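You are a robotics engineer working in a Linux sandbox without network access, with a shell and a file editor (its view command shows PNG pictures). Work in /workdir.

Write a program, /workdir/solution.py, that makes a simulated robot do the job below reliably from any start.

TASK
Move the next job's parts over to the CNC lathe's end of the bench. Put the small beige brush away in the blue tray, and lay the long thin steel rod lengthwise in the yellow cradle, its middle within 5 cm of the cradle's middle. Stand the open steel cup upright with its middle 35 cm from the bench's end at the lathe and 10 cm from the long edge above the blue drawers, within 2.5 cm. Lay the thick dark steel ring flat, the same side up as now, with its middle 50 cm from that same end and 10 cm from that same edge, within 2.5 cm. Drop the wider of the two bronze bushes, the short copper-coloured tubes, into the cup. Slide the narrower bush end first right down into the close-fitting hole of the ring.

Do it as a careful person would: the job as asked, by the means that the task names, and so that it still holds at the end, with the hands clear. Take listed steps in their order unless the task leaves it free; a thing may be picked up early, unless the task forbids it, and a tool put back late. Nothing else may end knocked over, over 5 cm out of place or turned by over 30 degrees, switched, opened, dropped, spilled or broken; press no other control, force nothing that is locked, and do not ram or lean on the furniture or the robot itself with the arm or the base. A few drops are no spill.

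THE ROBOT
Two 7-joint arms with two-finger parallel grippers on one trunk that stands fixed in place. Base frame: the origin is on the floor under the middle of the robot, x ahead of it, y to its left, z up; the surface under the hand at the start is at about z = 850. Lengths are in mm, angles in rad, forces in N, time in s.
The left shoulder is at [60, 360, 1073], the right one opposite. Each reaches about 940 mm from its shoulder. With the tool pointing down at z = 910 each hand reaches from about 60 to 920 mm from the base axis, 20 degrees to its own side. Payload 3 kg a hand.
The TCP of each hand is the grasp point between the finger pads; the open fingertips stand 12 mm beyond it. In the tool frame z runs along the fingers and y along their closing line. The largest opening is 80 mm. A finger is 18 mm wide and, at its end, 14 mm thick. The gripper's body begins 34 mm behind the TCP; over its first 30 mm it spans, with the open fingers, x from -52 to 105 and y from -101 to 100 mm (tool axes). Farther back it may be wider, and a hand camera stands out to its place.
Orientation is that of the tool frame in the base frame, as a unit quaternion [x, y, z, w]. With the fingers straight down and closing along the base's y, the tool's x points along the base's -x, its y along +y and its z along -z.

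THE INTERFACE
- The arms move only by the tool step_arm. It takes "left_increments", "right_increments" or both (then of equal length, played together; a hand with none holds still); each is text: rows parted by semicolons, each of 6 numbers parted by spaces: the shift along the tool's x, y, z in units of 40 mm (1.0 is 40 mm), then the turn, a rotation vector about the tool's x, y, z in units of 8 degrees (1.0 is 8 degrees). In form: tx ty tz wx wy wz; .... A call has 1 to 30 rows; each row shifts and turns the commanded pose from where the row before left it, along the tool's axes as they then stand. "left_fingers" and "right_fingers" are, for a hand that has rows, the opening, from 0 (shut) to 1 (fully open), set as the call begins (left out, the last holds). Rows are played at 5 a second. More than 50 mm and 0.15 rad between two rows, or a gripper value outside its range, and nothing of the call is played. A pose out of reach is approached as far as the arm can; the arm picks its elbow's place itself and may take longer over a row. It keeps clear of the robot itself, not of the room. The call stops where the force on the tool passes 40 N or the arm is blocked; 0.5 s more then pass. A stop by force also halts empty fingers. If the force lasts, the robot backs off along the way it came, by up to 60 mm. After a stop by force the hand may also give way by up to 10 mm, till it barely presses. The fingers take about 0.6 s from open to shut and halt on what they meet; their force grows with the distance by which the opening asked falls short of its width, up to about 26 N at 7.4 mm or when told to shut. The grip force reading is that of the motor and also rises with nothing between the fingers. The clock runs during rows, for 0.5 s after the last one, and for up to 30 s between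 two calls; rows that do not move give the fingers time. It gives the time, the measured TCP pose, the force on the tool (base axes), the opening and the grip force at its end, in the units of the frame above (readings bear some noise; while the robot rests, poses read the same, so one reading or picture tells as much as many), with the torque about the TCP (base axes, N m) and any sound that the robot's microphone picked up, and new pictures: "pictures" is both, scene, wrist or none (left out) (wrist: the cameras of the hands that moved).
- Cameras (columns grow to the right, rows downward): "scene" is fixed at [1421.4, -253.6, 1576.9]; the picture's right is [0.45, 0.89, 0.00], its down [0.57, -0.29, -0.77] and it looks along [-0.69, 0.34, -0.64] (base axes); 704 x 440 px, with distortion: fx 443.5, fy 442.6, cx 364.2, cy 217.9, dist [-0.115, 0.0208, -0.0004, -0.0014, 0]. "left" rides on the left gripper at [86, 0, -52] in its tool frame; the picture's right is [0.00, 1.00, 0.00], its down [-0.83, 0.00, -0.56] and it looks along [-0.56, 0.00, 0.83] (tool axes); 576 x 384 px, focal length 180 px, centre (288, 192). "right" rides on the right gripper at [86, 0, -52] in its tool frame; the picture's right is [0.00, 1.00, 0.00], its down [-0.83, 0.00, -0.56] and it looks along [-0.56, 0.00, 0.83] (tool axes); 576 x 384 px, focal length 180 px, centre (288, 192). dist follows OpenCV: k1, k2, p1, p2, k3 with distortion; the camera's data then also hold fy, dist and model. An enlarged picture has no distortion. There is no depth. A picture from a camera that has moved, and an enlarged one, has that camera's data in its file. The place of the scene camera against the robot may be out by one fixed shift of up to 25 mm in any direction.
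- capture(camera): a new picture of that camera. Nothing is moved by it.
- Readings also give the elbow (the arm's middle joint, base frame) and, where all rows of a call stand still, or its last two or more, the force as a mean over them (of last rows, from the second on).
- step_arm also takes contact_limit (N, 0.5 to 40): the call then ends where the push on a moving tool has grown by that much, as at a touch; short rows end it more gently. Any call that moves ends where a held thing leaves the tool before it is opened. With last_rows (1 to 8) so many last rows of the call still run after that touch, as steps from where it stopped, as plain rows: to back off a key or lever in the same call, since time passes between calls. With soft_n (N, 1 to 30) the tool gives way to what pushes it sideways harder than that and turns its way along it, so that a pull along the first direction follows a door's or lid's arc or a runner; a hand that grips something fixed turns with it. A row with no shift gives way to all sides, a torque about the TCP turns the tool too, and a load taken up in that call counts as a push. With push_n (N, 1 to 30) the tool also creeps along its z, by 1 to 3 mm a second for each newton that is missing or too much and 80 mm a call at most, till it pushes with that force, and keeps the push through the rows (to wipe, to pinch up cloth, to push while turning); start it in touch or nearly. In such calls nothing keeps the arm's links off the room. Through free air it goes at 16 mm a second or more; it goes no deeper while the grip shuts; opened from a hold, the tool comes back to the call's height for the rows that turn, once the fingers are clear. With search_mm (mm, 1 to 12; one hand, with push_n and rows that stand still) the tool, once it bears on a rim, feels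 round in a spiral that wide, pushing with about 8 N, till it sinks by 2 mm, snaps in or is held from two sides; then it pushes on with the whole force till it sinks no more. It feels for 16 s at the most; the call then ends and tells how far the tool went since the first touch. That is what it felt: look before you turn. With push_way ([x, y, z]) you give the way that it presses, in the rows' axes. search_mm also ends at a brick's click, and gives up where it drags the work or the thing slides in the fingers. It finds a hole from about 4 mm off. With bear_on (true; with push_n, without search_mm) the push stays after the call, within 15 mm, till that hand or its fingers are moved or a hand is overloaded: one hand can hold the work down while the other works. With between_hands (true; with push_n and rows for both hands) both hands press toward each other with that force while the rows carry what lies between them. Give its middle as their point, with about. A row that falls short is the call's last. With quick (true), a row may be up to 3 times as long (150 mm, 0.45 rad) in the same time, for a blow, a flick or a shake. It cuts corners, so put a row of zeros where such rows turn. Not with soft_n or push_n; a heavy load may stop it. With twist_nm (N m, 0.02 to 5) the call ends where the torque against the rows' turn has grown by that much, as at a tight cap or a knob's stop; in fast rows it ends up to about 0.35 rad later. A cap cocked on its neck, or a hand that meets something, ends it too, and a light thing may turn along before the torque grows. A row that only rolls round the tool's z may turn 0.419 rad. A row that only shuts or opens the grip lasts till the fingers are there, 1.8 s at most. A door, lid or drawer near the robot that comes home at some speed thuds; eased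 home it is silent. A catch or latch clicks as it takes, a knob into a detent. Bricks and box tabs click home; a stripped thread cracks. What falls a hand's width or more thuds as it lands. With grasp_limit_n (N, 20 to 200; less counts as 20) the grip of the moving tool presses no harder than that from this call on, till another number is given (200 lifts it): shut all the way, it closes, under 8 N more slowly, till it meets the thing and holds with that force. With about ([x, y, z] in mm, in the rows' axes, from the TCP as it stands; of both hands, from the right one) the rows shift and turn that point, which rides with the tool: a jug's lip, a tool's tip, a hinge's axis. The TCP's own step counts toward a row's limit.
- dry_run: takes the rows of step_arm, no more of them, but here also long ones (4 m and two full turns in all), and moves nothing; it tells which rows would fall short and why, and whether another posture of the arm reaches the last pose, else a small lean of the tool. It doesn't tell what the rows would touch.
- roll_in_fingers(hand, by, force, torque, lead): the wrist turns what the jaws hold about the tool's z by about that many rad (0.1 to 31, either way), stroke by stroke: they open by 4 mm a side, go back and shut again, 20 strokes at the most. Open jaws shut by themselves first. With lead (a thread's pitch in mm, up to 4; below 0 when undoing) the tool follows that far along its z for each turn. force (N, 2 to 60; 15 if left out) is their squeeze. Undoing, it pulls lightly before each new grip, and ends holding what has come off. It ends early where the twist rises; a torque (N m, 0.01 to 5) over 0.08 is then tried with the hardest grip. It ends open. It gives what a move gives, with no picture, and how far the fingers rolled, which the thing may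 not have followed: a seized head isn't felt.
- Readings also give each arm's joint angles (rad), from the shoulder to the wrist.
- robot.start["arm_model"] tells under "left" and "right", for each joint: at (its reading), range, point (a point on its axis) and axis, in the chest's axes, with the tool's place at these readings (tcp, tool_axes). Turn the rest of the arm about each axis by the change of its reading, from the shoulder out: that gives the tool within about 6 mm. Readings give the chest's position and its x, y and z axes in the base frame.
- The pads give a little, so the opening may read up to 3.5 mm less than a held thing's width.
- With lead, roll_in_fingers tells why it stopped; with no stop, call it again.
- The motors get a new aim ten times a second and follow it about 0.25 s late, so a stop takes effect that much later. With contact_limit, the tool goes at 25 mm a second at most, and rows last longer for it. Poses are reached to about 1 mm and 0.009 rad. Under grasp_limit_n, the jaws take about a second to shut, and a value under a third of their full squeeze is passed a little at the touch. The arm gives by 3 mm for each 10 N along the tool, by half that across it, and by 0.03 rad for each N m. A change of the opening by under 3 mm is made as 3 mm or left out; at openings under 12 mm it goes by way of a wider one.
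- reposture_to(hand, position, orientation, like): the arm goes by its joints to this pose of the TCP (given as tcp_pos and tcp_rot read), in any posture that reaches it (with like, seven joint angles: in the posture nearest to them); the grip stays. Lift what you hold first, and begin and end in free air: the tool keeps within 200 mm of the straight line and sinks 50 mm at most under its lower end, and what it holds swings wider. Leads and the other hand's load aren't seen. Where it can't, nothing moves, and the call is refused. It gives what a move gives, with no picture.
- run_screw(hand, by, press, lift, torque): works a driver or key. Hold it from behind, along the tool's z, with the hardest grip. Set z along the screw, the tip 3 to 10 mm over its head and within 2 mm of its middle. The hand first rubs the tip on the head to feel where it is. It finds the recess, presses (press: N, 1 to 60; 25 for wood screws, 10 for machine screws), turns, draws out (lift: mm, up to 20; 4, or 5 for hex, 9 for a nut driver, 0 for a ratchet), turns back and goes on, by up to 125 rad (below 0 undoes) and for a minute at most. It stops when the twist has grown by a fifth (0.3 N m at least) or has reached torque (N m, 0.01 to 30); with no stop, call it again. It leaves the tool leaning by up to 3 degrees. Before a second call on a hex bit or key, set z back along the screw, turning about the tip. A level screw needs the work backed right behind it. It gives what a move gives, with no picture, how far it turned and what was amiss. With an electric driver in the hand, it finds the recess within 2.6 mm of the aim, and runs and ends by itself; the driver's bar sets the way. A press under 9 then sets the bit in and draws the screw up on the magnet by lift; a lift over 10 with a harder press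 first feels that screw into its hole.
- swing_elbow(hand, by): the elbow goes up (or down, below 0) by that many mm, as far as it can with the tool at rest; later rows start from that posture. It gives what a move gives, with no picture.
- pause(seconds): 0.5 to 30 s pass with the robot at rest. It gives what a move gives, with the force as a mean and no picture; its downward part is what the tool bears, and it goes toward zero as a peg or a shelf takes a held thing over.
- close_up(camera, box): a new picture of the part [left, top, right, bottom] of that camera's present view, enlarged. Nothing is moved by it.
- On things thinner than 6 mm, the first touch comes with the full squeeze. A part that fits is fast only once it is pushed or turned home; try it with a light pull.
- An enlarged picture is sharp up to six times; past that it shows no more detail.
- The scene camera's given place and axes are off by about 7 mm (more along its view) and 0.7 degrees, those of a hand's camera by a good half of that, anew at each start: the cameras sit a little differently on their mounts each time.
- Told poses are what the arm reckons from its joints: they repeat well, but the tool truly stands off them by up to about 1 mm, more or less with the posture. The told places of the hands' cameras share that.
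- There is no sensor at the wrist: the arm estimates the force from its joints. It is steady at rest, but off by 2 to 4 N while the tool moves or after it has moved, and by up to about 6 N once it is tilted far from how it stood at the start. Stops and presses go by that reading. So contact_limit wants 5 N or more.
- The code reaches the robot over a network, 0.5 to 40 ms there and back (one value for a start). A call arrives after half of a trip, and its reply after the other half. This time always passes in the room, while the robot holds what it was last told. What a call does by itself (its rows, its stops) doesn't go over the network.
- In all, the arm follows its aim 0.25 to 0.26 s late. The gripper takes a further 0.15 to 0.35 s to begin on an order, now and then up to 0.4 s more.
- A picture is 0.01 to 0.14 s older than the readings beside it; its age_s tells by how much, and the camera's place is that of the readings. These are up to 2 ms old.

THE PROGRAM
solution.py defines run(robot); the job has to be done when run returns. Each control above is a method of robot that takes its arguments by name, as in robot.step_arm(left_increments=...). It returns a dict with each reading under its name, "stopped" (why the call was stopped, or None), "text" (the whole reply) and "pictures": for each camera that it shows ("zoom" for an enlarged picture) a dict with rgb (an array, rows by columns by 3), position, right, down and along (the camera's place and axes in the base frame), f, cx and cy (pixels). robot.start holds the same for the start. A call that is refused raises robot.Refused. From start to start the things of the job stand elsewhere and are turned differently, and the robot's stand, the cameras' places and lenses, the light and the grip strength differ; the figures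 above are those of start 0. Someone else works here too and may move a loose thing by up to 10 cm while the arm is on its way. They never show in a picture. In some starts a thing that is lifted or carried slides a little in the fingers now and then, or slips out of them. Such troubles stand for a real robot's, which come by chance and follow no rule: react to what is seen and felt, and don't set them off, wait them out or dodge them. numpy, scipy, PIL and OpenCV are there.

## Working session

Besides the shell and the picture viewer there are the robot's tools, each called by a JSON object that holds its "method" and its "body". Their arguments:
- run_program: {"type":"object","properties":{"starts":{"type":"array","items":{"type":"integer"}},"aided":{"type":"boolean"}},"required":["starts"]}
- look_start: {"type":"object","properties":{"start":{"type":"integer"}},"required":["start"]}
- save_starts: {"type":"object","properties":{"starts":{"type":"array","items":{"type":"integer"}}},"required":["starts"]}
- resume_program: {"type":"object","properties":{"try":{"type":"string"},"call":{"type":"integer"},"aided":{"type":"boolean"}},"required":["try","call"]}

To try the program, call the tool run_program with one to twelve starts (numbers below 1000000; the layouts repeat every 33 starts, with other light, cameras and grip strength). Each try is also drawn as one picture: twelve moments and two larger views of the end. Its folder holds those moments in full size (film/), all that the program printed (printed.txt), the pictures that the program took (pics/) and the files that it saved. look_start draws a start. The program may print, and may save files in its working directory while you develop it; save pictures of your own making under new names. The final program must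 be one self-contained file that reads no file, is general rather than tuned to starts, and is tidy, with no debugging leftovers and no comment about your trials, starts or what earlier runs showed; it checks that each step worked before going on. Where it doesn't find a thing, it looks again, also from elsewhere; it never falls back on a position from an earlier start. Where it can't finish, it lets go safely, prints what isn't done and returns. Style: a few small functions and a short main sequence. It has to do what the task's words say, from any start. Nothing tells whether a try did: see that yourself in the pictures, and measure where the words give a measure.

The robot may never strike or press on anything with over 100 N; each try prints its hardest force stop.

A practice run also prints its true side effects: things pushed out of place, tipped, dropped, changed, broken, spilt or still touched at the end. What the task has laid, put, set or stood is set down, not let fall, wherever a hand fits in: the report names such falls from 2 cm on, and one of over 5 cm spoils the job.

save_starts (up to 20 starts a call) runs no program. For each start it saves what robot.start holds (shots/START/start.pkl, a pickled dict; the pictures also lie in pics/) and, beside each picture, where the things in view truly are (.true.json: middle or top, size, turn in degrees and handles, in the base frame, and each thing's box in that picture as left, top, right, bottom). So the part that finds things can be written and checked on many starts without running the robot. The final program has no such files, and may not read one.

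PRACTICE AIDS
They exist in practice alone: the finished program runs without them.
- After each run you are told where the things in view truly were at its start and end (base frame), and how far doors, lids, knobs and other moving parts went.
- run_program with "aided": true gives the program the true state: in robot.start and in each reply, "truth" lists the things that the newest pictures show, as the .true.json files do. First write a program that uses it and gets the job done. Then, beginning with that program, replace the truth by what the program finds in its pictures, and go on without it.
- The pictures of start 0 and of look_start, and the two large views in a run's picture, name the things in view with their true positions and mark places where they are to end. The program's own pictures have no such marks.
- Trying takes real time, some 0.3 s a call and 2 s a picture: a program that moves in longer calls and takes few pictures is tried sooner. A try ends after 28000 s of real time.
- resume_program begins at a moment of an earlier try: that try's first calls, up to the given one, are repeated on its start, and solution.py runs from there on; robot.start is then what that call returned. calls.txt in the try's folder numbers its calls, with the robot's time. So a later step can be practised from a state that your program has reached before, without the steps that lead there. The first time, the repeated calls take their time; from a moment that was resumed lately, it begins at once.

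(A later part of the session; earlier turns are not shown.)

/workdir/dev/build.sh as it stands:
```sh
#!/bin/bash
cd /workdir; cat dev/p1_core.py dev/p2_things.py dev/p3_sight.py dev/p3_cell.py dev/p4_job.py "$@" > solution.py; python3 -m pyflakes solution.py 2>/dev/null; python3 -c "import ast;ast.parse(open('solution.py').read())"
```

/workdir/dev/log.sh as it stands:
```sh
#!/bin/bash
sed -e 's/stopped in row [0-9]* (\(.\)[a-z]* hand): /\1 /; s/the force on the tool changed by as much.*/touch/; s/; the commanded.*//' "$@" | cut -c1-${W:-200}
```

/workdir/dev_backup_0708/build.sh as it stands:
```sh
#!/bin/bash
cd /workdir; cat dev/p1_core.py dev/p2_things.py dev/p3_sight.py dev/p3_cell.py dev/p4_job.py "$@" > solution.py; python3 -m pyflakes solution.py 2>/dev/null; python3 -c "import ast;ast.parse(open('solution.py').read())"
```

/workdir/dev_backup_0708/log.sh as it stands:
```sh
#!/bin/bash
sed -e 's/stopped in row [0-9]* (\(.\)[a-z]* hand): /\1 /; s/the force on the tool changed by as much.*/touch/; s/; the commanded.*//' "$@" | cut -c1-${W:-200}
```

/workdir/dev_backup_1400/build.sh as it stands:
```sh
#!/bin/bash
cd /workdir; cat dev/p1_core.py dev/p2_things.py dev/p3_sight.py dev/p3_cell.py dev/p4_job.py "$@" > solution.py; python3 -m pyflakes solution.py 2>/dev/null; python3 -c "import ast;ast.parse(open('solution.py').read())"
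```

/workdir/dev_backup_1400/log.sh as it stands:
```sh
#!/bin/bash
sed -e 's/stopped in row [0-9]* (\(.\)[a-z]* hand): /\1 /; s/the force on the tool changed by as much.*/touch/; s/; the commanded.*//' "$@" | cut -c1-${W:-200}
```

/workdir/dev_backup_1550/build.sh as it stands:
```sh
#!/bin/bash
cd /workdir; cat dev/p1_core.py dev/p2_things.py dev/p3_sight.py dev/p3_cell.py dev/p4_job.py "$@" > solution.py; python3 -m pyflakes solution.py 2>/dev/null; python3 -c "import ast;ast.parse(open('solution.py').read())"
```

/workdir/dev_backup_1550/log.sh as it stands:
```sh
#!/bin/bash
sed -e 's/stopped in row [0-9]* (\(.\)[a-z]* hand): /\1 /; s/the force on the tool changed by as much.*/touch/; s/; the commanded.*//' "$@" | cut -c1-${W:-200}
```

{"method": "run_program", "body": {"starts": [207,208,209,211,213,214,215,216,217,232], "aided": true}}

```text
start 207: the program ran to its end; ended at 463 s after 203 calls; force stops 0; side effects: none; picture: runs/038_start207/film.png
truly, at the start (base frame, mm): small hand brush middle [790.0, -200.0, 877.0], turned 0.0 degrees; bush tray top [957.0, 199.0, 854.0], turned -106.0 degrees; long drift middle [592.0, 391.0, 858.0], turned 119.0 degrees; yellow cradle seat top [790.0, -200.0, 877.0], turned -90.0 degrees; steel housing middle [565.0, -93.0, 880.0], turned 168.0 degrees; bench front strip top [645.0, 100.0, 850.0], turned -90.0 degrees; ring gauge middle [684.0, 49.0, 862.0], turned -163.0 degrees; large bronze bush middle [699.0, 214.0, 867.0], turned 97.0 degrees; small bronze bush middle [603.0, 188.0, 867.0], turned 50.0 degrees; ring gauge bore top [684.0, 49.0, 850.0], turned -163.0 degrees; yellow cradle middle [790.0, -200.0, 881.0], turned -90.0 degrees; work light switch middle [610.0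, -607.0, 1208.0], turned to 30.0 degrees (shut -30.0, open 30.0); speed dial middle [750.0, -607.0, 1208.0], turned to 0.0 degrees (shut -50.0, open 50.0)
truly, at the end (base frame, mm): small hand brush middle [957.0, 189.0, 871.0], turned 170.0 degrees; bush tray top [957.0, 199.0, 854.0], turned -106.0 degrees; long drift middle [791.0, -192.0, 868.0], turned 90.0 degrees; yellow cradle seat top [790.0, -200.0, 877.0], turned -90.0 degrees; steel housing middle [621.0, -246.0, 880.0], turned 153.0 degrees; bench front strip top [645.0, 100.0, 850.0], turned -90.0 degrees; ring gauge middle [616.0, -99.0, 862.0], turned 167.0 degrees; large bronze bush middle [621.0, -246.0, 875.0], turned 111.0 degrees; small bronze bush middle [616.0, -99.0, 867.0], turned 6.0 degrees; ring gauge bore top [616.0, -99.0, 850.0], turned 167.0 degrees; lube button middle [400.0, -612.0, 1078.0], slid to -0.0 (shut 0.0, open 4.0); lathe emergency stop middle [440.0, -595.0, 1205.0], slid to 0.0 (shut 0.0, open 7.0); spindle jog button middle [500.0, -612.0, 1078.0], slid to -0.0 (shut 0.0, open 4.0); turret index button middle [600.0, -612.0, 1078.0], slid to -0.0 (shut 0.0, open 4.0); work light switch middle [610.0, -607.0, 1208.0], turned to 30.0 degrees (shut -30.0, open 30.0); chuck button middle [700.0, -612.0, 1078.0], slid to -0.0 (shut 0.0, open 4.0)
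truly, parts that move: work light switch turns from -30 (shut) to 30 (open) degrees: 30 at the start, 30 to 30 on the way, 30 at the end; speed dial turns from -50 (shut) to 50 (open) degrees: 0 at the start, 0 to 0 on the way, 0 at the end; turret index button slides from 0 (shut) to 4 (open) mm: -0 at the start, -0 to -0 on the way, -0 at the end; chuck button slides from 0 (shut) to 4 (open) mm: -0 at the start, -0 to -0 on the way, -0 at the end; spindle jog button slides from 0 (shut) to 4 (open) mm: -0 at the start, -0 to -0 on the way, -0 at the end; right bench drawer slides from 0 (shut) to 400 (open) mm: 0 at the start, 0 to 0 on the way, 0 at the end; lube button slides from 0 (shut) to 4 (open) mm: -0 at the start, -0 to -0 on the way, -0 at the end; lathe emergency stop slides from 0 (shut) to 7 (open) mm: 0 at the start, 0 to 0 on the way, 0 at the end

start 208: the program ran to its end; ended at 515 s after 230 calls; force stops 0; side effects: none; picture: runs/038_start208/film.png
truly, at the start (base frame, mm): small hand brush middle [790.0, -250.0, 877.0], turned 0.0 degrees; bush tray top [929.0, 226.0, 854.0], turned -157.0 degrees; long drift middle [714.0, 410.0, 858.0], turned -153.0 degrees; yellow cradle seat top [790.0, -250.0, 877.0], turned -90.0 degrees; steel housing middle [634.0, -132.0, 880.0], turned -130.0 degrees; bench front strip top [645.0, 50.0, 850.0], turned -90.0 degrees; ring gauge middle [583.0, 78.0, 862.0], turned 98.0 degrees; large bronze bush middle [635.0, 156.0, 867.0], turned 5.0 degrees; small bronze bush middle [579.0, 151.0, 867.0], turned 0.0 degrees; ring gauge bore top [583.0, 78.0, 850.0], turned 98.0 degrees; lathe emergency stop middle [440.0, -645.0, 1205.0], slid to 0.0 (shut 0.0, open 7.0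); work light switch middle [610.0, -657.0, 1208.0], turned to 30.0 degrees (shut -30.0, open 30.0); yellow cradle middle [790.0, -250.0, 881.0], turned -90.0 degrees; spindle jog button middle [500.0, -662.0, 1078.0], slid to -0.0 (shut 0.0, open 4.0); turret index button middle [600.0, -662.0, 1078.0], slid to -0.0 (shut 0.0, open 4.0); lube button middle [400.0, -662.0, 1078.0], slid to -0.0 (shut 0.0, open 4.0)
truly, at the end (base frame, mm): small hand brush middle [937.0, 216.0, 871.0], turned -172.0 degrees; bush tray top [929.0, 226.0, 854.0], turned -157.0 degrees; long drift middle [790.0, -256.0, 868.0], turned -90.0 degrees; yellow cradle seat top [790.0, -250.0, 877.0], turned -90.0 degrees; steel housing middle [619.0, -296.0, 880.0], turned -144.0 degrees; bench front strip top [645.0, 50.0, 850.0], turned -90.0 degrees; ring gauge middle [616.0, -141.0, 862.0], turned 73.0 degrees; large bronze bush middle [619.0, -297.0, 875.0], turned -30.0 degrees; small bronze bush middle [616.0, -141.0, 867.0], turned 1.0 degrees; ring gauge bore top [616.0, -141.0, 850.0], turned 73.0 degrees; lathe emergency stop middle [440.0, -645.0, 1205.0], slid to 0.0 (shut 0.0, open 7.0); lube button middle [400.0, -662.0, 1078.0], slid to -0.0 (shut 0.0, open 4.0); spindle jog button middle [500.0, -662.0, 1078.0], slid to -0.0 (shut 0.0, open 4.0); turret index button middle [600.0, -662.0, 1078.0], slid to -0.0 (shut 0.0, open 4.0); work light switch middle [610.0, -657.0, 1208.0], turned to 30.0 degrees (shut -30.0, open 30.0); main switch middle [440.0, -659.0, 1408.0], turned to 45.0 degrees (shut -45.0, open 45.0)
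truly, parts that move: lathe emergency stop slides from 0 (shut) to 7 (open) mm: 0 at the start, 0 to 0 on the way, 0 at the end; work light switch turns from -30 (shut) to 30 (open) degrees: 30 at the start, 30 to 30 on the way, 30 at the end; spindle jog button slides from 0 (shut) to 4 (open) mm: -0 at the start, -0 to -0 on the way, -0 at the end; turret index button slides from 0 (shut) to 4 (open) mm: -0 at the start, -0 to -0 on the way, -0 at the end; lube button slides from 0 (shut) to 4 (open) mm: -0 at the start, -0 to -0 on the way, -0 at the end; right bench drawer slides from 0 (shut) to 400 (open) mm: 0 at the start, 0 to 0 on the way, 0 at the end; chuck button slides from 0 (shut) to 4 (open) mm: -0 at the start, -0 to -0 on the way, -0 at the end; main switch turns from -45 (shut) to 45 (open) degrees: 45 at the start, 45 to 45 on the way, 45 at the end
Trying again, as the ring was lost on the way.
Trying again, as the ring was not set down.

start 209: the program ran to its end; ended at 507 s after 226 calls; force stops 0; side effects: none; picture: runs/038_start209/film.png
truly, at the start (base frame, mm): small hand brush middle [790.0, -200.0, 877.0], turned 0.0 degrees; bush tray top [940.0, 254.0, 854.0], turned 127.0 degrees; long drift middle [709.0, 402.0, 858.0], turned -179.0 degrees; yellow cradle seat top [790.0, -200.0, 877.0], turned -90.0 degrees; steel housing middle [564.0, 167.0, 880.0], turned 93.0 degrees; bench front strip top [645.0, 100.0, 850.0], turned -90.0 degrees; ring gauge middle [584.0, -128.0, 862.0], turned 90.0 degrees; large bronze bush middle [692.0, 222.0, 867.0], turned 50.0 degrees; small bronze bush middle [636.0, 132.0, 867.0], turned -5.0 degrees; ring gauge bore top [584.0, -128.0, 850.0], turned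 90.0 degrees; yellow cradle middle [790.0, -200.0, 881.0], turned -90.0 degrees; right bench drawer middle [697.0, -217.0, 734.0], slid to 0.0 (shut 0.0, open 400.0); work light switch middle [610.0, -607.0, 1208.0], turned to 30.0 degrees (shut -30.0, open 30.0); chuck button middle [700.0, -612.0, 1078.0], slid to -0.0 (shut 0.0, open 4.0); turret index button middle [600.0, -612.0, 1078.0], slid to -0.0 (shut 0.0, open 4.0); speed dial middle [750.0, -607.0, 1208.0], turned to 0.0 degrees (shut -50.0, open 50.0)
truly, at the end (base frame, mm): small hand brush middle [939.0, 272.0, 871.0], turned 151.0 degrees; bush tray top [940.0, 254.0, 854.0], turned 127.0 degrees; long drift middle [789.0, -209.0, 868.0], turned -90.0 degrees; yellow cradle seat top [790.0, -200.0, 877.0], turned -90.0 degrees; steel housing middle [621.0, -249.0, 880.0], turned 93.0 degrees; bench front strip top [645.0, 100.0, 850.0], turned -90.0 degrees; ring gauge middle [617.0, -96.0, 862.0], turned 104.0 degrees; large bronze bush middle [622.0, -249.0, 875.0], turned 34.0 degrees; small bronze bush middle [617.0, -96.0, 867.0], turned -4.0 degrees; ring gauge bore top [617.0, -96.0, 850.0], turned 104.0 degrees; lube button middle [400.0, -612.0, 1078.0], slid to -0.0 (shut 0.0, open 4.0); lathe emergency stop middle [440.0, -595.0, 1205.0], slid to 0.0 (shut 0.0, open 7.0); spindle jog button middle [500.0, -612.0, 1078.0], slid to -0.0 (shut 0.0, open 4.0); turret index button middle [600.0, -612.0, 1078.0], slid to -0.0 (shut 0.0, open 4.0); work light switch middle [610.0, -607.0, 1208.0], turned to 30.0 degrees (shut -30.0, open 30.0); chuck button middle [700.0, -612.0, 1078.0], slid to -0.0 (shut 0.0, open 4.0)
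truly, parts that move: right bench drawer slides from 0 (shut) to 400 (open) mm: 0 at the start, 0 to 0 on the way, 0 at the end; work light switch turns from -30 (shut) to 30 (open) degrees: 30 at the start, 30 to 30 on the way, 30 at the end; chuck button slides from 0 (shut) to 4 (open) mm: -0 at the start, -0 to -0 on the way, -0 at the end; turret index button slides from 0 (shut) to 4 (open) mm: -0 at the start, -0 to -0 on the way, -0 at the end; speed dial turns from -50 (shut) to 50 (open) degrees: 0 at the start, 0 to 0 on the way, 0 at the end; spindle jog button slides from 0 (shut) to 4 (open) mm: -0 at the start, -0 to -0 on the way, -0 at the end; lathe emergency stop slides from 0 (shut) to 7 (open) mm: 0 at the start, 0 to 0 on the way, 0 at the end; kitchen scale tare button slides from 0 (shut) to 2 (open) mm: -0 at the start, -0 to -0 on the way, -0 at the end

start 211: the program ran to its end; ended at 465 s after 202 calls; force stops 0; side effects: none; picture: runs/038_start211/film.png
truly, at the start (base frame, mm): small hand brush middle [790.0, -250.0, 877.0], turned 0.0 degrees; bush tray top [899.0, 81.0, 854.0], turned 9.0 degrees; long drift middle [634.0, 449.0, 858.0], turned 70.0 degrees; yellow cradle seat top [790.0, -250.0, 877.0], turned -90.0 degrees; steel housing middle [572.0, 27.0, 880.0], turned 6.0 degrees; bench front strip top [645.0, 50.0, 850.0], turned -90.0 degrees; ring gauge middle [562.0, -92.0, 862.0], turned 17.0 degrees; large bronze bush middle [679.0, -2.0, 867.0], turned 134.0 degrees; small bronze bush middle [543.0, 97.0, 867.0], turned 89.0 degrees; ring gauge bore top [562.0, -92.0, 850.0], turned 17.0 degrees; yellow cradle middle [790.0, -250.0, 881.0], turned -90.0 degrees; lathe emergency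 stop middle [440.0, -645.0, 1205.0], slid to 0.0 (shut 0.0, open 7.0); turret index button middle [600.0, -662.0, 1078.0], slid to -0.0 (shut 0.0, open 4.0); spindle jog button middle [500.0, -662.0, 1078.0], slid to -0.0 (shut 0.0, open 4.0); chuck button middle [700.0, -662.0, 1078.0], slid to -0.0 (shut 0.0, open 4.0); lube button middle [400.0, -662.0, 1078.0], slid to -0.0 (shut 0.0, open 4.0)
truly, at the end (base frame, mm): small hand brush middle [895.0, 72.0, 871.0], turned 166.0 degrees; bush tray top [899.0, 81.0, 854.0], turned 9.0 degrees; long drift middle [790.0, -245.0, 868.0], turned 90.0 degrees; yellow cradle seat top [790.0, -250.0, 877.0], turned -90.0 degrees; steel housing middle [620.0, -307.0, 880.0], turned -71.0 degrees; bench front strip top [645.0, 50.0, 850.0], turned -90.0 degrees; ring gauge middle [618.0, -151.0, 862.0], turned 17.0 degrees; large bronze bush middle [620.0, -307.0, 875.0], turned 74.0 degrees; small bronze bush middle [618.0, -151.0, 867.0], turned 87.0 degrees; ring gauge bore top [618.0, -151.0, 850.0], turned 17.0 degrees; lathe emergency stop middle [440.0, -645.0, 1205.0], slid to 0.0 (shut 0.0, open 7.0); lube button middle [400.0, -662.0, 1078.0], slid to -0.0 (shut 0.0, open 4.0); spindle jog button middle [500.0, -662.0, 1078.0], slid to -0.0 (shut 0.0, open 4.0); turret index button middle [600.0, -662.0, 1078.0], slid to -0.0 (shut 0.0, open 4.0)
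truly, parts that move: lathe emergency stop slides from 0 (shut) to 7 (open) mm: 0 at the start, 0 to 0 on the way, 0 at the end; turret index button slides from 0 (shut) to 4 (open) mm: -0 at the start, -0 to -0 on the way, -0 at the end; spindle jog button slides from 0 (shut) to 4 (open) mm: -0 at the start, -0 to -0 on the way, -0 at the end; chuck button slides from 0 (shut) to 4 (open) mm: -0 at the start, -0 to -0 on the way, -0 at the end; lube button slides from 0 (shut) to 4 (open) mm: -0 at the start, -0 to -0 on the way, -0 at the end; right bench drawer slides from 0 (shut) to 400 (open) mm: 0 at the start, 0 to 0 on the way, 0 at the end; cycle stop button slides from 0 (shut) to 4 (open) mm: -0 at the start, -0 to -0 on the way, -0 at the end; kitchen scale tare button slides from 0 (shut) to 2 (open) mm: -0 at the start, -0 to -0 on the way, -0 at the end
Trying again, as the brush was not set down.

start 213: the program ran to its end; ended at 459 s after 202 calls; force stops 0; side effects: none; picture: runs/038_start213/film.png
truly, at the start (base frame, mm): small hand brush middle [790.0, -250.0, 877.0], turned 0.0 degrees; bush tray top [871.0, 149.0, 854.0], turned 161.0 degrees; long drift middle [705.0, 221.0, 858.0], turned -90.0 degrees; yellow cradle seat top [790.0, -250.0, 877.0], turned -90.0 degrees; steel housing middle [631.0, -105.0, 880.0], turned -7.0 degrees; bench front strip top [645.0, 50.0, 850.0], turned -90.0 degrees; ring gauge middle [749.0, -14.0, 862.0], turned -87.0 degrees; large bronze bush middle [603.0, 142.0, 867.0], turned 6.0 degrees; small bronze bush middle [568.0, 213.0, 867.0], turned -122.0 degrees; ring gauge bore top [749.0, -14.0, 850.0], turned -87.0 degrees; lathe emergency stop middle [440.0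, -645.0, 1205.0], slid to 0.0 (shut 0.0, open 7.0); work light switch middle [610.0, -657.0, 1208.0], turned to 30.0 degrees (shut -30.0, open 30.0); spindle jog button middle [500.0, -662.0, 1078.0], slid to -0.0 (shut 0.0, open 4.0); turret index button middle [600.0, -662.0, 1078.0], slid to -0.0 (shut 0.0, open 4.0); lube button middle [400.0, -662.0, 1078.0], slid to -0.0 (shut 0.0, open 4.0); yellow cradle middle [790.0, -250.0, 881.0], turned -90.0 degrees
truly, at the end (base frame, mm): small hand brush middle [858.0, 162.0, 871.0], turned -175.0 degrees; bush tray top [871.0, 149.0, 854.0], turned 161.0 degrees; long drift middle [791.0, -256.0, 868.0], turned -90.0 degrees; yellow cradle seat top [790.0, -250.0, 877.0], turned -90.0 degrees; steel housing middle [620.0, -297.0, 880.0], turned -37.0 degrees; bench front strip top [645.0, 50.0, 850.0], turned -90.0 degrees; ring gauge middle [617.0, -142.0, 862.0], turned -101.0 degrees; large bronze bush middle [621.0, -298.0, 875.0], turned -55.0 degrees; small bronze bush middle [617.0, -142.0, 867.0], turned -122.0 degrees; ring gauge bore top [617.0, -142.0, 850.0], turned -101.0 degrees; lathe emergency stop middle [440.0, -645.0, 1205.0], slid to 0.0 (shut 0.0, open 7.0); lube button middle [400.0, -662.0, 1078.0], slid to -0.0 (shut 0.0, open 4.0); spindle jog button middle [500.0, -662.0, 1078.0], slid to -0.0 (shut 0.0, open 4.0); turret index button middle [600.0, -662.0, 1078.0], slid to -0.0 (shut 0.0, open 4.0); work light switch middle [610.0, -657.0, 1208.0], turned to 30.0 degrees (shut -30.0, open 30.0)
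truly, parts that move: lathe emergency stop slides from 0 (shut) to 7 (open) mm: 0 at the start, 0 to 0 on the way, 0 at the end; work light switch turns from -30 (shut) to 30 (open) degrees: 30 at the start, 30 to 30 on the way, 30 at the end; spindle jog button slides from 0 (shut) to 4 (open) mm: -0 at the start, -0 to -0 on the way, -0 at the end; turret index button slides from 0 (shut) to 4 (open) mm: -0 at the start, -0 to -0 on the way, -0 at the end; lube button slides from 0 (shut) to 4 (open) mm: -0 at the start, -0 to -0 on the way, -0 at the end; right bench drawer slides from 0 (shut) to 400 (open) mm: 0 at the start, 0 to 0 on the way, 0 at the end; chuck button slides from 0 (shut) to 4 (open) mm: -0 at the start, -0 to -0 on the way, -0 at the end; kitchen scale tare button slides from 0 (shut) to 2 (open) mm: -0 at the start, -0 to -0 on the way, -0 at the end

start 214: the program ran to its end; ended at 490 s after 212 calls; force stops 0; side effects: none; picture: runs/038_start214/film.png
truly, at the start (base frame, mm): small hand brush middle [790.0, -250.0, 877.0], turned 0.0 degrees; bush tray top [956.0, 160.0, 854.0], turned -133.0 degrees; long drift middle [557.0, 296.0, 858.0], turned 70.0 degrees; yellow cradle seat top [790.0, -250.0, 877.0], turned -90.0 degrees; steel housing middle [576.0, -65.0, 880.0], turned -129.0 degrees; bench front strip top [645.0, 50.0, 850.0], turned -90.0 degrees; ring gauge middle [745.0, 95.0, 862.0], turned 35.0 degrees; large bronze bush middle [757.0, 274.0, 867.0], turned -42.0 degrees; small bronze bush middle [646.0, 270.0, 867.0], turned 132.0 degrees; ring gauge bore top [745.0, 95.0, 850.0], turned 35.0 degrees; yellow cradle middle [790.0, -250.0, 881.0], turned -90.0 degrees; work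 light switch middle [610.0, -657.0, 1208.0], turned to 30.0 degrees (shut -30.0, open 30.0); speed dial middle [750.0, -657.0, 1208.0], turned to 0.0 degrees (shut -50.0, open 50.0); lathe emergency stop middle [440.0, -645.0, 1205.0], slid to 0.0 (shut 0.0, open 7.0)
truly, at the end (base frame, mm): small hand brush middle [949.0, 145.0, 871.0], turned 144.0 degrees; bush tray top [956.0, 160.0, 854.0], turned -133.0 degrees; long drift middle [791.0, -241.0, 868.0], turned 90.0 degrees; yellow cradle seat top [790.0, -250.0, 877.0], turned -90.0 degrees; steel housing middle [620.0, -301.0, 880.0], turned -159.0 degrees; bench front strip top [645.0, 50.0, 850.0], turned -90.0 degrees; ring gauge middle [615.0, -152.0, 862.0], turned -23.0 degrees; large bronze bush middle [619.0, -301.0, 875.0], turned -102.0 degrees; small bronze bush middle [615.0, -152.0, 867.0], turned 85.0 degrees; ring gauge bore top [615.0, -152.0, 850.0], turned -23.0 degrees; lathe emergency stop middle [440.0, -645.0, 1205.0], slid to 0.0 (shut 0.0, open 7.0); spindle jog button middle [500.0, -662.0, 1078.0], slid to -0.0 (shut 0.0, open 4.0); turret index button middle [600.0, -662.0, 1078.0], slid to -0.0 (shut 0.0, open 4.0); work light switch middle [610.0, -657.0, 1208.0], turned to 30.0 degrees (shut -30.0, open 30.0)
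truly, parts that move: work light switch turns from -30 (shut) to 30 (open) degrees: 30 at the start, 30 to 30 on the way, 30 at the end; speed dial turns from -50 (shut) to 50 (open) degrees: 0 at the start, 0 to 0 on the way, 0 at the end; lathe emergency stop slides from 0 (shut) to 7 (open) mm: 0 at the start, 0 to 0 on the way, 0 at the end; right bench drawer slides from 0 (shut) to 400 (open) mm: 0 at the start, 0 to 0 on the way, 0 at the end; chuck button slides from 0 (shut) to 4 (open) mm: -0 at the start, -0 to -0 on the way, -0 at the end; spindle jog button slides from 0 (shut) to 4 (open) mm: -0 at the start, -0 to -0 on the way, -0 at the end; cycle stop button slides from 0 (shut) to 4 (open) mm: -0 at the start, -0 to -0 on the way, -0 at the end; left bench drawer slides from 0 (shut) to 400 (open) mm: 0 at the start, 0 to 0 on the way, 0 at the end

start 215: the program ran to its end; ended at 482 s after 207 calls; force stops 0; side effects: none; picture: runs/038_start215/film.png
truly, at the start (base frame, mm): small hand brush middle [790.0, -200.0, 877.0], turned 0.0 degrees; bush tray top [872.0, 276.0, 854.0], turned -129.0 degrees; long drift middle [579.0, 423.0, 858.0], turned 126.0 degrees; yellow cradle seat top [790.0, -200.0, 877.0], turned -90.0 degrees; steel housing middle [564.0, 16.0, 880.0], turned 133.0 degrees; bench front strip top [645.0, 100.0, 850.0], turned -90.0 degrees; ring gauge middle [754.0, 43.0, 862.0], turned 65.0 degrees; large bronze bush middle [721.0, 139.0, 867.0], turned -99.0 degrees; small bronze bush middle [645.0, 176.0, 867.0], turned 150.0 degrees; ring gauge bore top [754.0, 43.0, 850.0], turned 65.0 degrees; yellow cradle middle [790.0, -200.0, 881.0], turned -90.0 degrees; work light switch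 middle [610.0, -607.0, 1208.0], turned to 30.0 degrees (shut -30.0, open 30.0); turret index button middle [600.0, -612.0, 1078.0], slid to -0.0 (shut 0.0, open 4.0); spindle jog button middle [500.0, -612.0, 1078.0], slid to -0.0 (shut 0.0, open 4.0); chuck button middle [700.0, -612.0, 1078.0], slid to -0.0 (shut 0.0, open 4.0); right bench drawer middle [697.0, -217.0, 734.0], slid to 0.0 (shut 0.0, open 400.0)
truly, at the end (base frame, mm): small hand brush middle [862.0, 261.0, 871.0], turned -177.0 degrees; bush tray top [872.0, 276.0, 854.0], turned -129.0 degrees; long drift middle [789.0, -193.0, 868.0], turned 90.0 degrees; yellow cradle seat top [790.0, -200.0, 877.0], turned -90.0 degrees; steel housing middle [622.0, -247.0, 880.0], turned 119.0 degrees; bench front strip top [645.0, 100.0, 850.0], turned -90.0 degrees; ring gauge middle [616.0, -99.0, 862.0], turned 95.0 degrees; large bronze bush middle [622.0, -249.0, 875.0], turned -159.0 degrees; small bronze bush middle [616.0, -99.0, 867.0], turned 105.0 degrees; ring gauge bore top [616.0, -99.0, 850.0], turned 95.0 degrees; lube button middle [400.0, -612.0, 1078.0], slid to -0.0 (shut 0.0, open 4.0); spindle jog button middle [500.0, -612.0, 1078.0], slid to -0.0 (shut 0.0, open 4.0); turret index button middle [600.0, -612.0, 1078.0], slid to -0.0 (shut 0.0, open 4.0); work light switch middle [610.0, -607.0, 1208.0], turned to 30.0 degrees (shut -30.0, open 30.0); chuck button middle [700.0, -612.0, 1078.0], slid to -0.0 (shut 0.0, open 4.0)
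truly, parts that move: work light switch turns from -30 (shut) to 30 (open) degrees: 30 at the start, 30 to 30 on the way, 30 at the end; turret index button slides from 0 (shut) to 4 (open) mm: -0 at the start, -0 to -0 on the way, -0 at the end; spindle jog button slides from 0 (shut) to 4 (open) mm: -0 at the start, -0 to -0 on the way, -0 at the end; chuck button slides from 0 (shut) to 4 (open) mm: -0 at the start, -0 to -0 on the way, -0 at the end; right bench drawer slides from 0 (shut) to 400 (open) mm: 0 at the start, 0 to 0 on the way, 0 at the end; lube button slides from 0 (shut) to 4 (open) mm: -0 at the start, -0 to -0 on the way, -0 at the end; kitchen scale tare button slides from 0 (shut) to 2 (open) mm: -0 at the start, -0 to -0 on the way, -0 at the end; left bench drawer slides from 0 (shut) to 400 (open) mm: 0 at the start, 0 to 0 on the way, 0 at the end

start 216: the program ran to its end; ended at 547 s after 251 calls; force stops 0; side effects: none; picture: runs/038_start216/film.png
truly, at the start (base frame, mm): small hand brush middle [840.0, -200.0, 877.0], turned 0.0 degrees; bush tray top [916.0, 279.0, 854.0], turned 99.0 degrees; long drift middle [733.0, 261.0, 858.0], turned 88.0 degrees; yellow cradle seat top [840.0, -200.0, 877.0], turned -90.0 degrees; steel housing middle [632.0, -58.0, 880.0], turned 160.0 degrees; bench front strip top [695.0, 100.0, 850.0], turned -90.0 degrees; ring gauge middle [794.0, 4.0, 862.0], turned 179.0 degrees; large bronze bush middle [658.0, 276.0, 867.0], turned -104.0 degrees; small bronze bush middle [613.0, 352.0, 867.0], turned 162.0 degrees; ring gauge bore top [794.0, 4.0, 850.0], turned 179.0 degrees; yellow cradle middle [840.0, -200.0, 881.0], turned -90.0 degrees; work light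 switch middle [660.0, -607.0, 1208.0], turned to 30.0 degrees (shut -30.0, open 30.0); turret index button middle [650.0, -612.0, 1078.0], slid to -0.0 (shut 0.0, open 4.0); chuck button middle [750.0, -612.0, 1078.0], slid to -0.0 (shut 0.0, open 4.0); right bench drawer middle [747.0, -217.0, 734.0], slid to 0.0 (shut 0.0, open 400.0); speed dial middle [800.0, -607.0, 1208.0], turned to 0.0 degrees (shut -50.0, open 50.0)
truly, at the end (base frame, mm): small hand brush middle [918.0, 280.0, 871.0], turned -177.0 degrees; bush tray top [916.0, 279.0, 854.0], turned 99.0 degrees; long drift middle [840.0, -194.0, 868.0], turned 89.0 degrees; yellow cradle seat top [837.0, -200.0, 877.0], turned -90.0 degrees; steel housing middle [671.0, -246.0, 880.0], turned 144.0 degrees; bench front strip top [695.0, 100.0, 850.0], turned -90.0 degrees; ring gauge middle [673.0, -92.0, 862.0], turned -135.0 degrees; large bronze bush middle [670.0, -247.0, 875.0], turned -127.0 degrees; small bronze bush middle [673.0, -92.0, 867.0], turned 148.0 degrees; ring gauge bore top [673.0, -92.0, 850.0], turned -135.0 degrees; lube button middle [450.0, -612.0, 1078.0], slid to -0.0 (shut 0.0, open 4.0); lathe emergency stop middle [490.0, -595.0, 1205.0], slid to 0.0 (shut 0.0, open 7.0); spindle jog button middle [550.0, -612.0, 1078.0], slid to -0.0 (shut 0.0, open 4.0); turret index button middle [650.0, -612.0, 1078.0], slid to -0.0 (shut 0.0, open 4.0); work light switch middle [660.0, -607.0, 1208.0], turned to 30.0 degrees (shut -30.0, open 30.0)
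truly, parts that move: work light switch turns from -30 (shut) to 30 (open) degrees: 30 at the start, 30 to 30 on the way, 30 at the end; turret index button slides from 0 (shut) to 4 (open) mm: -0 at the start, -0 to -0 on the way, -0 at the end; chuck button slides from 0 (shut) to 4 (open) mm: -0 at the start, -0 to -0 on the way, -0 at the end; right bench drawer slides from 0 (shut) to 400 (open) mm: 0 at the start, 0 to 0 on the way, 0 at the end; speed dial turns from -50 (shut) to 50 (open) degrees: 0 at the start, 0 to 0 on the way, 0 at the end; lathe emergency stop slides from 0 (shut) to 7 (open) mm: 0 at the start, 0 to 0 on the way, 0 at the end; lube button slides from 0 (shut) to 4 (open) mm: -0 at the start, -0 to -0 on the way, -0 at the end; left bench drawer slides from 0 (shut) to 400 (open) mm: 0 at the start, 0 to 0 on the way, 0 at the end
Trying again, as the brush was not set down.
Trying again, as the wide bush was lost on the way.
Trying again, as the narrow bush was lost on the way.

start 217: the program ran to its end; ended at 485 s after 213 calls; force stops 0; side effects: none; picture: runs/038_start217/film.png
truly, at the start (base frame, mm): small hand brush middle [840.0, -200.0, 877.0], turned 0.0 degrees; bush tray top [925.0, 263.0, 854.0], turned 164.0 degrees; long drift middle [763.0, 480.0, 858.0], turned 17.0 degrees; yellow cradle seat top [840.0, -200.0, 877.0], turned -90.0 degrees; steel housing middle [652.0, 76.0, 880.0], turned -128.0 degrees; bench front strip top [695.0, 100.0, 850.0], turned -90.0 degrees; ring gauge middle [639.0, -64.0, 862.0], turned -62.0 degrees; large bronze bush middle [694.0, 170.0, 867.0], turned -152.0 degrees; small bronze bush middle [608.0, 327.0, 867.0], turned 77.0 degrees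; ring gauge bore top [639.0, -64.0, 850.0], turned -62.0 degrees; lathe emergency stop middle [490.0, -595.0, 1205.0], slid to 0.0 (shut 0.0, open 7.0); spindle jog button middle [550.0, -612.0, 1078.0], slid to -0.0 (shut 0.0, open 4.0); work light switch middle [660.0, -607.0, 1208.0], turned to 30.0 degrees (shut -30.0, open 30.0); lube button middle [450.0, -612.0, 1078.0], slid to -0.0 (shut 0.0, open 4.0); yellow cradle middle [840.0, -200.0, 881.0], turned -90.0 degrees; turret index button middle [650.0, -612.0, 1078.0], slid to -0.0 (shut 0.0, open 4.0)
truly, at the end (base frame, mm): small hand brush middle [922.0, 271.0, 871.0], turned 176.0 degrees; bush tray top [925.0, 263.0, 854.0], turned 164.0 degrees; long drift middle [840.0, -194.0, 868.0], turned 90.0 degrees; yellow cradle seat top [840.0, -200.0, 877.0], turned -90.0 degrees; steel housing middle [671.0, -251.0, 880.0], turned -143.0 degrees; bench front strip top [695.0, 100.0, 850.0], turned -90.0 degrees; ring gauge middle [671.0, -96.0, 862.0], turned -63.0 degrees; large bronze bush middle [670.0, -251.0, 875.0], turned -152.0 degrees; small bronze bush middle [671.0, -96.0, 867.0], turned 64.0 degrees; ring gauge bore top [671.0, -96.0, 850.0], turned -63.0 degrees; lube button middle [450.0, -612.0, 1078.0], slid to -0.0 (shut 0.0, open 4.0); lathe emergency stop middle [490.0, -595.0, 1205.0], slid to 0.0 (shut 0.0, open 7.0); spindle jog button middle [550.0, -612.0, 1078.0], slid to -0.0 (shut 0.0, open 4.0); turret index button middle [650.0, -612.0, 1078.0], slid to -0.0 (shut 0.0, open 4.0); work light switch middle [660.0, -607.0, 1208.0], turned to 30.0 degrees (shut -30.0, open 30.0)
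truly, parts that move: lathe emergency stop slides from 0 (shut) to 7 (open) mm: 0 at the start, 0 to 0 on the way, 0 at the end; spindle jog button slides from 0 (shut) to 4 (open) mm: -0 at the start, -0 to -0 on the way, -0 at the end; work light switch turns from -30 (shut) to 30 (open) degrees: 30 at the start, 30 to 30 on the way, 30 at the end; lube button slides from 0 (shut) to 4 (open) mm: -0 at the start, -0 to -0 on the way, -0 at the end; turret index button slides from 0 (shut) to 4 (open) mm: -0 at the start, -0 to -0 on the way, -0 at the end; chuck button slides from 0 (shut) to 4 (open) mm: -0 at the start, -0 to -0 on the way, -0 at the end; right bench drawer slides from 0 (shut) to 400 (open) mm: 0 at the start, 0 to 0 on the way, 0 at the end; kitchen scale tare button slides from 0 (shut) to 2 (open) mm: -0 at the start, -0 to -0 on the way, -0 at the end

start 232: the program ran to its end; ended at 397 s after 180 calls; force stops 0; side effects: none; picture: runs/038_start232/film.png
truly, at the start (base frame, mm): small hand brush middle [790.0, -250.0, 877.0], turned 0.0 degrees; bush tray top [847.0, 39.0, 854.0], turned -169.0 degrees; long drift middle [680.0, 359.0, 858.0], turned 120.0 degrees; yellow cradle seat top [790.0, -250.0, 877.0], turned -90.0 degrees; steel housing middle [593.0, -34.0, 880.0], turned 121.0 degrees; bench front strip top [645.0, 50.0, 850.0], turned -90.0 degrees; ring gauge middle [593.0, -174.0, 862.0], turned 34.0 degrees; large bronze bush middle [598.0, 181.0, 867.0], turned 81.0 degrees; small bronze bush middle [580.0, 110.0, 867.0], turned -90.0 degrees; ring gauge bore top [593.0, -174.0, 850.0], turned 34.0 degrees; work light switch middle [610.0, -657.0, 1208.0], turned to 30.0 degrees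 (shut -30.0, open 30.0); lathe emergency stop middle [440.0, -645.0, 1205.0], slid to 0.0 (shut 0.0, open 7.0); turret index button middle [600.0, -662.0, 1078.0], slid to -0.0 (shut 0.0, open 4.0); spindle jog button middle [500.0, -662.0, 1078.0], slid to -0.0 (shut 0.0, open 4.0); speed dial middle [750.0, -657.0, 1208.0], turned to 0.0 degrees (shut -50.0, open 50.0); chuck button middle [700.0, -662.0, 1078.0], slid to -0.0 (shut 0.0, open 4.0)
truly, at the end (base frame, mm): small hand brush middle [831.0, 43.0, 871.0], turned 23.0 degrees; bush tray top [847.0, 39.0, 854.0], turned -169.0 degrees; long drift middle [790.0, -244.0, 868.0], turned 90.0 degrees; yellow cradle seat top [790.0, -250.0, 877.0], turned -90.0 degrees; steel housing middle [621.0, -301.0, 880.0], turned 91.0 degrees; bench front strip top [645.0, 50.0, 850.0], turned -90.0 degrees; ring gauge middle [618.0, -147.0, 862.0], turned 49.0 degrees; large bronze bush middle [621.0, -302.0, 875.0], turned 36.0 degrees; small bronze bush middle [618.0, -147.0, 867.0], turned -91.0 degrees; ring gauge bore top [618.0, -147.0, 850.0], turned 49.0 degrees; lathe emergency stop middle [440.0, -645.0, 1205.0], slid to 0.0 (shut 0.0, open 7.0); lube button middle [400.0, -662.0, 1078.0], slid to -0.0 (shut 0.0, open 4.0); spindle jog button middle [500.0, -662.0, 1078.0], slid to -0.0 (shut 0.0, open 4.0); turret index button middle [600.0, -662.0, 1078.0], slid to -0.0 (shut 0.0, open 4.0); work light switch middle [610.0, -657.0, 1208.0], turned to 30.0 degrees (shut -30.0, open 30.0)
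truly, parts that move: work light switch turns from -30 (shut) to 30 (open) degrees: 30 at the start, 30 to 30 on the way, 30 at the end; lathe emergency stop slides from 0 (shut) to 7 (open) mm: 0 at the start, 0 to 0 on the way, 0 at the end; turret index button slides from 0 (shut) to 4 (open) mm: -0 at the start, -0 to -0 on the way, -0 at the end; spindle jog button slides from 0 (shut) to 4 (open) mm: -0 at the start, -0 to -0 on the way, -0 at the end; speed dial turns from -50 (shut) to 50 (open) degrees: 0 at the start, 0 to 0 on the way, 0 at the end; chuck button slides from 0 (shut) to 4 (open) mm: -0 at the start, -0 to -0 on the way, -0 at the end; right bench drawer slides from 0 (shut) to 400 (open) mm: 0 at the start, 0 to 0 on the way, 0 at the end; lube button slides from 0 (shut) to 4 (open) mm: -0 at the start, -0 to -0 on the way, -0 at the end
```

```bash
cd /workdir; for d in runs/038_*; do echo "== $d $(grep -c 'direct\|relay' $d/log.txt) moves; $(grep 'slide depth' $d/log.txt | tr -d '\n')"; grep -E "[A-Z]{3,4} None|joints|short|thud|blocked" $d/log.txt | cut -c1-140 | head -5; done; sed -n '/^ring/,/^wide/p' runs/038_start208/log.txt | W=170 dev/log.sh; sed -n '/^brush/,/^rod/p' runs/038_start211/log.txt | W=170 dev/log.sh; grep -h cpu runs/038*/log.txt | tr '\n' ' '
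```

```text
== runs/038_start207 8 moves;    slide depth 15.4
== runs/038_start208 10 moves;    slide depth 15.1
== runs/038_start209 9 moves;    slide depth 14.6
== runs/038_start211 8 moves;    slide depth 15.0
      [82] joints left [ 1.56  0.21 -1.25  2.23  0.26  0.86  0.67] [563. 186. 980.]
      [83] joints left [ 1.56  0.21 -1.25  2.23  0.26  0.86  0.67] [563. 186. 980.]
== runs/038_start213 8 moves;    slide depth 14.9
== runs/038_start214 9 moves;    slide depth 15.3
    [110] look l RING None [-17.6  48.3   0. ]
== runs/038_start215 8 moves;    slide depth 15.0
== runs/038_start216 11 moves;    slide depth 14.2
== runs/038_start217 9 moves;    slide depth 4.7
== runs/038_start232 7 moves;    slide depth 14.9
ring right direct None [561.15  91.83 869.5    1.05  -0.    -0.  ] [ 0.  26.6 19.5  0.  -0.  -0. ]
    [124] look r RING 0.76 [-0.1 -0.7  0. ]
    [126] look r RING 0.81 [ 0.1 -1.   0. ]
      [131] stop [592.1, -48.0, 895.2] [-0.2, 0.5, 0.4] 0.0 r the held thing left the tool
Trying again, as the ring was lost on the way.
    [134] look r RING 0.67 [-0.3  0.1  0. ]
ring right direct None [589.48 -19.23 869.5    0.52  -0.    -0.  ] [ 0.  26.6 19.5  0.  -0.  -0. ]
    [136] look r RING 0.65 [0.3 0.6 0. ]
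    [138] look r RING 0.75 [ 0.1 -0.6  0. ]
    [144] look r HELD [-0.1  0.2 -0.4] tilt 0 w 26.4
      [146] stop [606.4, -123.6, 894.8] [-0.4, -1.1, 0.4] 26.4 r touch
Trying again, as the ring was not set down.
    [151] look r RING 0.77 [0.9 0.5 0. ]
ring right direct None [ 610.53 -119.94  869.5     0.52   -0.     -0.  ] [ 0.  26.6 19.5  0.  -0.  -0. ]
    [153] look r RING 0.75 [-0.1 -0.2  0. ]
    [155] look r RING 0.76 [ 0.  -0.6  0. ]
    [161] look r HELD [-0.5  0.4  0.2] tilt 0 w 26.4
      [163] stop [606.8, -122.9, 869.8] [-0.3, -1.3, -5.6] 26.4 r touch
      [164] stop [606.7, -122.7, 869.9] [-1.2, -0.6, -4.6] 26.4 r touch
    [168] look r RING 0.75 [-1.  -0.5  0. ]
wide bush right direct drop_in [635.46 156.07 880.5    0.52  -0.    -0.  ] [ 0.   0.  30.5  0.  -0.  -0. ]
brush right relay None [ 779.88 -256.88  885.5    -0.06   -0.     -0.  ] [-13.    0.   25.5   0.   -0.   -0. ]
    [26] look r BRUS 0.74 [-0.3 -0.6  0.  -0. ]
    [28] look r BRUS 0.64 [-0.4 -0.4  0.  -0. ]
    [37] look r HELD [0.3 0.9 0.4] tilt 0 w 35.5 | wide 0.48 [-13.1   0.9   0. ]
      [39] stop [634.3, 136.9, 901.1] [-0.2, 1.2, -0.2] 0.0 r the held thing left the tool
Trying again, as the brush was not set down.
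    [42] look r BRUS 0.8 [-0.2 -1.2  0.   0. ]
brush left direct None [671.36 146.63 875.03  -2.88  -0.51  -0.14] [-14.75   0.    25.03   0.     0.52  -0.  ]
    [47] look l BRUS 0.66 [2.9 0.9 0.  0. ]
    [49] look l BRUS 0.59 [2.9 0.8 0.  0. ]
    [57] look l TRAY 0.48 [ 8.8  1.6  0.  -3.1] | HELD [ 3.4  0.6 -1.3] tilt 0 w 35.5
      [59] stop [876.4, 77.2, 879.0] [-0.5, 2.8, 2.2] 35.5 l touch
    [64] look l BRUS 0.8 [-1.3  0.8  0.  -3.1]
rod left relay None [624.32 419.99 864.     1.2   -0.    -0.  ] [-28.   0.  14.   0.  -0.  -0.]
real 928 cpu 55 real 921 cpu 65 real 934 cpu 60 real 860 cpu 60 real 905 cpu 56 real 991 cpu 60 real 959 cpu 57 real 1014 cpu 68 real 901 cpu 58 real 720 cpu 49 
```

```bash
cd /workdir; sed -n '143,153p' runs/038_start208/calls.txt | cut -c1-330; grep -n "\[146\]" runs/038_start208/log.txt; sed -n '/^narrow/,$p' runs/038_start217/log.txt | W=170 dev/log.sh | head -14; sed -n '/^ring/,/^wide/p' runs/038_start214/log.txt | W=170 dev/log.sh
```

```text
143 331.3 s step_arm
144 331.3 s capture
145 333.5 s step_arm
146 334.4 s step_arm
147 335.4 s step_arm
148 340.7 s step_arm
149 342.8 s step_arm
150 344.7 s step_arm
151 344.7 s capture
152 347.9 s step_arm
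153 347.9 s capture
55:      [146] stop [606.4, -123.6, 894.8] [-0.4, -1.1, 0.4] 26.4 stopped in row 2 (right hand): the force on the tool changed by as much as was asked; the commanded pose now l
narrow bush left direct slide_in [607.83 325.87 880.     0.    -0.    -0.  ] [ 0.  0. 30.  0. -0. -0.]
    [172] look l rod None [-53.2  -0.3   0.   -0. ] | NARR 0.81 [-0.3 -1.7  0. ]
    [174] look l rod None [-53.2  -0.3   0.   -0. ] | NARR 0.84 [-0.5 -1.6  0. ]
    [181] look l rod None [-53.2  -0.3   0.   -0. ] | RING 0.75 [1.6 0.8 0. ] | HELD [-2.9 -0.1 -1.2] tilt 0 w 31.0
      [183] stop [678.5, -82.1, 909.4] [2.5, 0.3, 2.2] 30.7 l touch
      [184] stop [678.2, -82.1, 909.1] [2.6, 0.4, 1.8] 30.2 l touch
      [186] stop [674.6, -97.4, 900.6] [1.4, 1.0, 1.2] 30.2 l touch
   slide depth 4.7
    [193] look l rod None [-53.2  -0.3   0.   -0. ] | NARR 0.8 [-0.9 -1.1 -2. ]
    [196] look l BRUS 0.73 [-2.8  0.1  0.   3.1] | rod None [-53.2  -0.3   0.   -0. ]
    [200] look r ROD 0.5 [-8.4 -5.8  0.   0. ]
    [202] look r rod 0.5 [-50.4  -0.5   0.   -0. ] | CUP 0.58 [0.7 1.  0. ]
    [204] look r rod 0.49 [-10.7  -8.7   0.    0. ] | RING 0.58 [ 2.3 -0.6  0. ]
    [206] look r rod 0.51 [-52.6  -0.4   0.   -0.1] | WIDE 0.72 [0.1 0.9 0. ]
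ring left direct None [752.61 120.62 869.5   -0.26  -0.    -0.  ] [ 0.  26.6 19.5  0.  -0.  -0. ]
    [108] look l RING 0.71 [ 1.  -0.1  0. ]
    [110] look l RING None [-17.6  48.3   0. ]
    [113] look l RING 0.73 [ 0.6 -0.4  0. ]
ring left direct None [769.96  84.8  869.5    0.79  -0.    -0.  ] [ 0.  26.6 19.5  0.  -0.  -0. ]
    [115] look l RING 0.71 [ 1.3 -0.3  0. ]
    [117] look l RING 0.72 [1.  0.3 0. ]
    [124] look l HELD [-0.  -0.2 -0.7] tilt 0 w 26.0
      [126] stop [627.3, -124.9, 870.2] [0.9, 0.2, -7.2] 26.0 l touch
      [127] stop [626.9, -124.8, 870.3] [-1.0, 0.8, -6.0] 26.0 l touch
    [131] look l RING 0.76 [0.3 0.9 0. ]
wide bush left relay None [758.27 273.86 880.5    0.    -0.    -0.  ] [ 0.   0.  30.5  0.  -0.  -0. ]
```

```bash
cd /workdir; export OMP_NUM_THREADS=1 OPENBLAS_NUM_THREADS=1; cat dev/fuzz_plan.py; time timeout 500 python3 dev/fuzz_plan.py 0 80 | cut -c1-260 | tail -20
```

```text
import sys; sys.argv, S = sys.argv[:1], sys.argv[1:]
exec(open('dev/plan_test.py').read().split("if __name__")[0])
def fits(cell, th, P, least):
    x, y = P[:2, 3] - cell.corner[:2, 3]
    return 20 < x < 330 and clearance(apply(P[None], th.footprint()), cell.others(th), BENCH - 5)[0] > least and apply(P, th.footprint())[:, 0].min() > cell.corner[0, 3] - 10
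for seed in range(int(S[0]), int(S[1])):
    rng = np.random.default_rng(seed); cell = setup(seed % 20); out = []
    names = ['rod', 'cup', 'ring', 'wide bush', 'narrow bush']
    for n in rng.permutation(names):
        th = cell.things[n]
        for _ in range(50):
            a, d = rng.uniform(0, 6.3), rng.uniform(0, 100)
            P = pose(d * np.cos(a), d * np.sin(a)) @ th.pose @ pose(yaw=rng.uniform(-1, 1) if th.turns < 3 else 0)
            if fits(cell, th, P, 12): th.pose = P; break
    start = {n: numbers(t.pose)[[0, 1, 3]].round(1).tolist() for n, t in cell.things.items()}
    t = time.time(); tr = work(cell)
    print(seed, len(out), '%.0fs' % (time.time() - t), tr or '', (start, out) if tr or len(out) > 10 else '', flush=True)
60 8 3s  
61 8 3s  
62 8 3s  
63 9 3s  
64 8 3s  
65 9 3s  
66 8 2s  
67 7 2s  
68 8 3s  
69 9 3s  
70 8 3s  
71 10 5s  
72 9 4s  
73 8 3s  
74 9 3s  
75 8 4s  
76 8 3s  
77 8 3s  
78 8 3s  
79 9 3s  
real	4m7.736s
user	4m3.767s
sys	0m0.766s
```

```bash
cd /workdir; dev/build.sh; rm -rf dev_backup_1700; cp -r dev dev_backup_1700; cp solution.py dev/final_candidate2.py; wc -l solution.py; awk 'length>120' solution.py | wc -l; grep -nE "print\(|open\(|truth|pickle|import " solution.py; md5sum solution.py
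```

```text
1295 solution.py
0
6:from contextlib import suppress
7:from dataclasses import dataclass, field, replace
8:from itertools import product
10:import cv2
11:import numpy as np
12:from scipy.ndimage import gaussian_filter1d
13:from scipy.optimize import least_squares
14:from scipy.sparse.csgraph import dijkstra
15:from scipy.spatial import KDTree
16:from scipy.spatial.transform import Rotation
227:    def footprint(self):
367:    room = clearance(apply(sites, thing.footprint()), others, sites[:, 2, 3].min(initial=np.inf))
388:    points = apply(thing.pose, thing.footprint())
465:    cost = (1 + (climb(apply(sites, thing.footprint()), cell.others(thing)) / (thing.lift / 2)) ** 3
1019:    points = np.r_[apply(np.linalg.inv(grasp), thing.footprint()), hand_points(thing.width)]
1138:    costs = apart(sites, brush.pose) / 100 + squeeze(clearance(apply(laid, brush.footprint()), others, BENCH), 8, 45)
1192:        print(f"Trying again, as {trouble}.")
1229:        local = local[(np.abs(apply(local, brush.footprint())[..., :2]) < [82, 57]).all((1, 2))]
1293:        print("Not done:", trouble)
66a136dc0ddebff46c2af69702d3427a  solution.py
```

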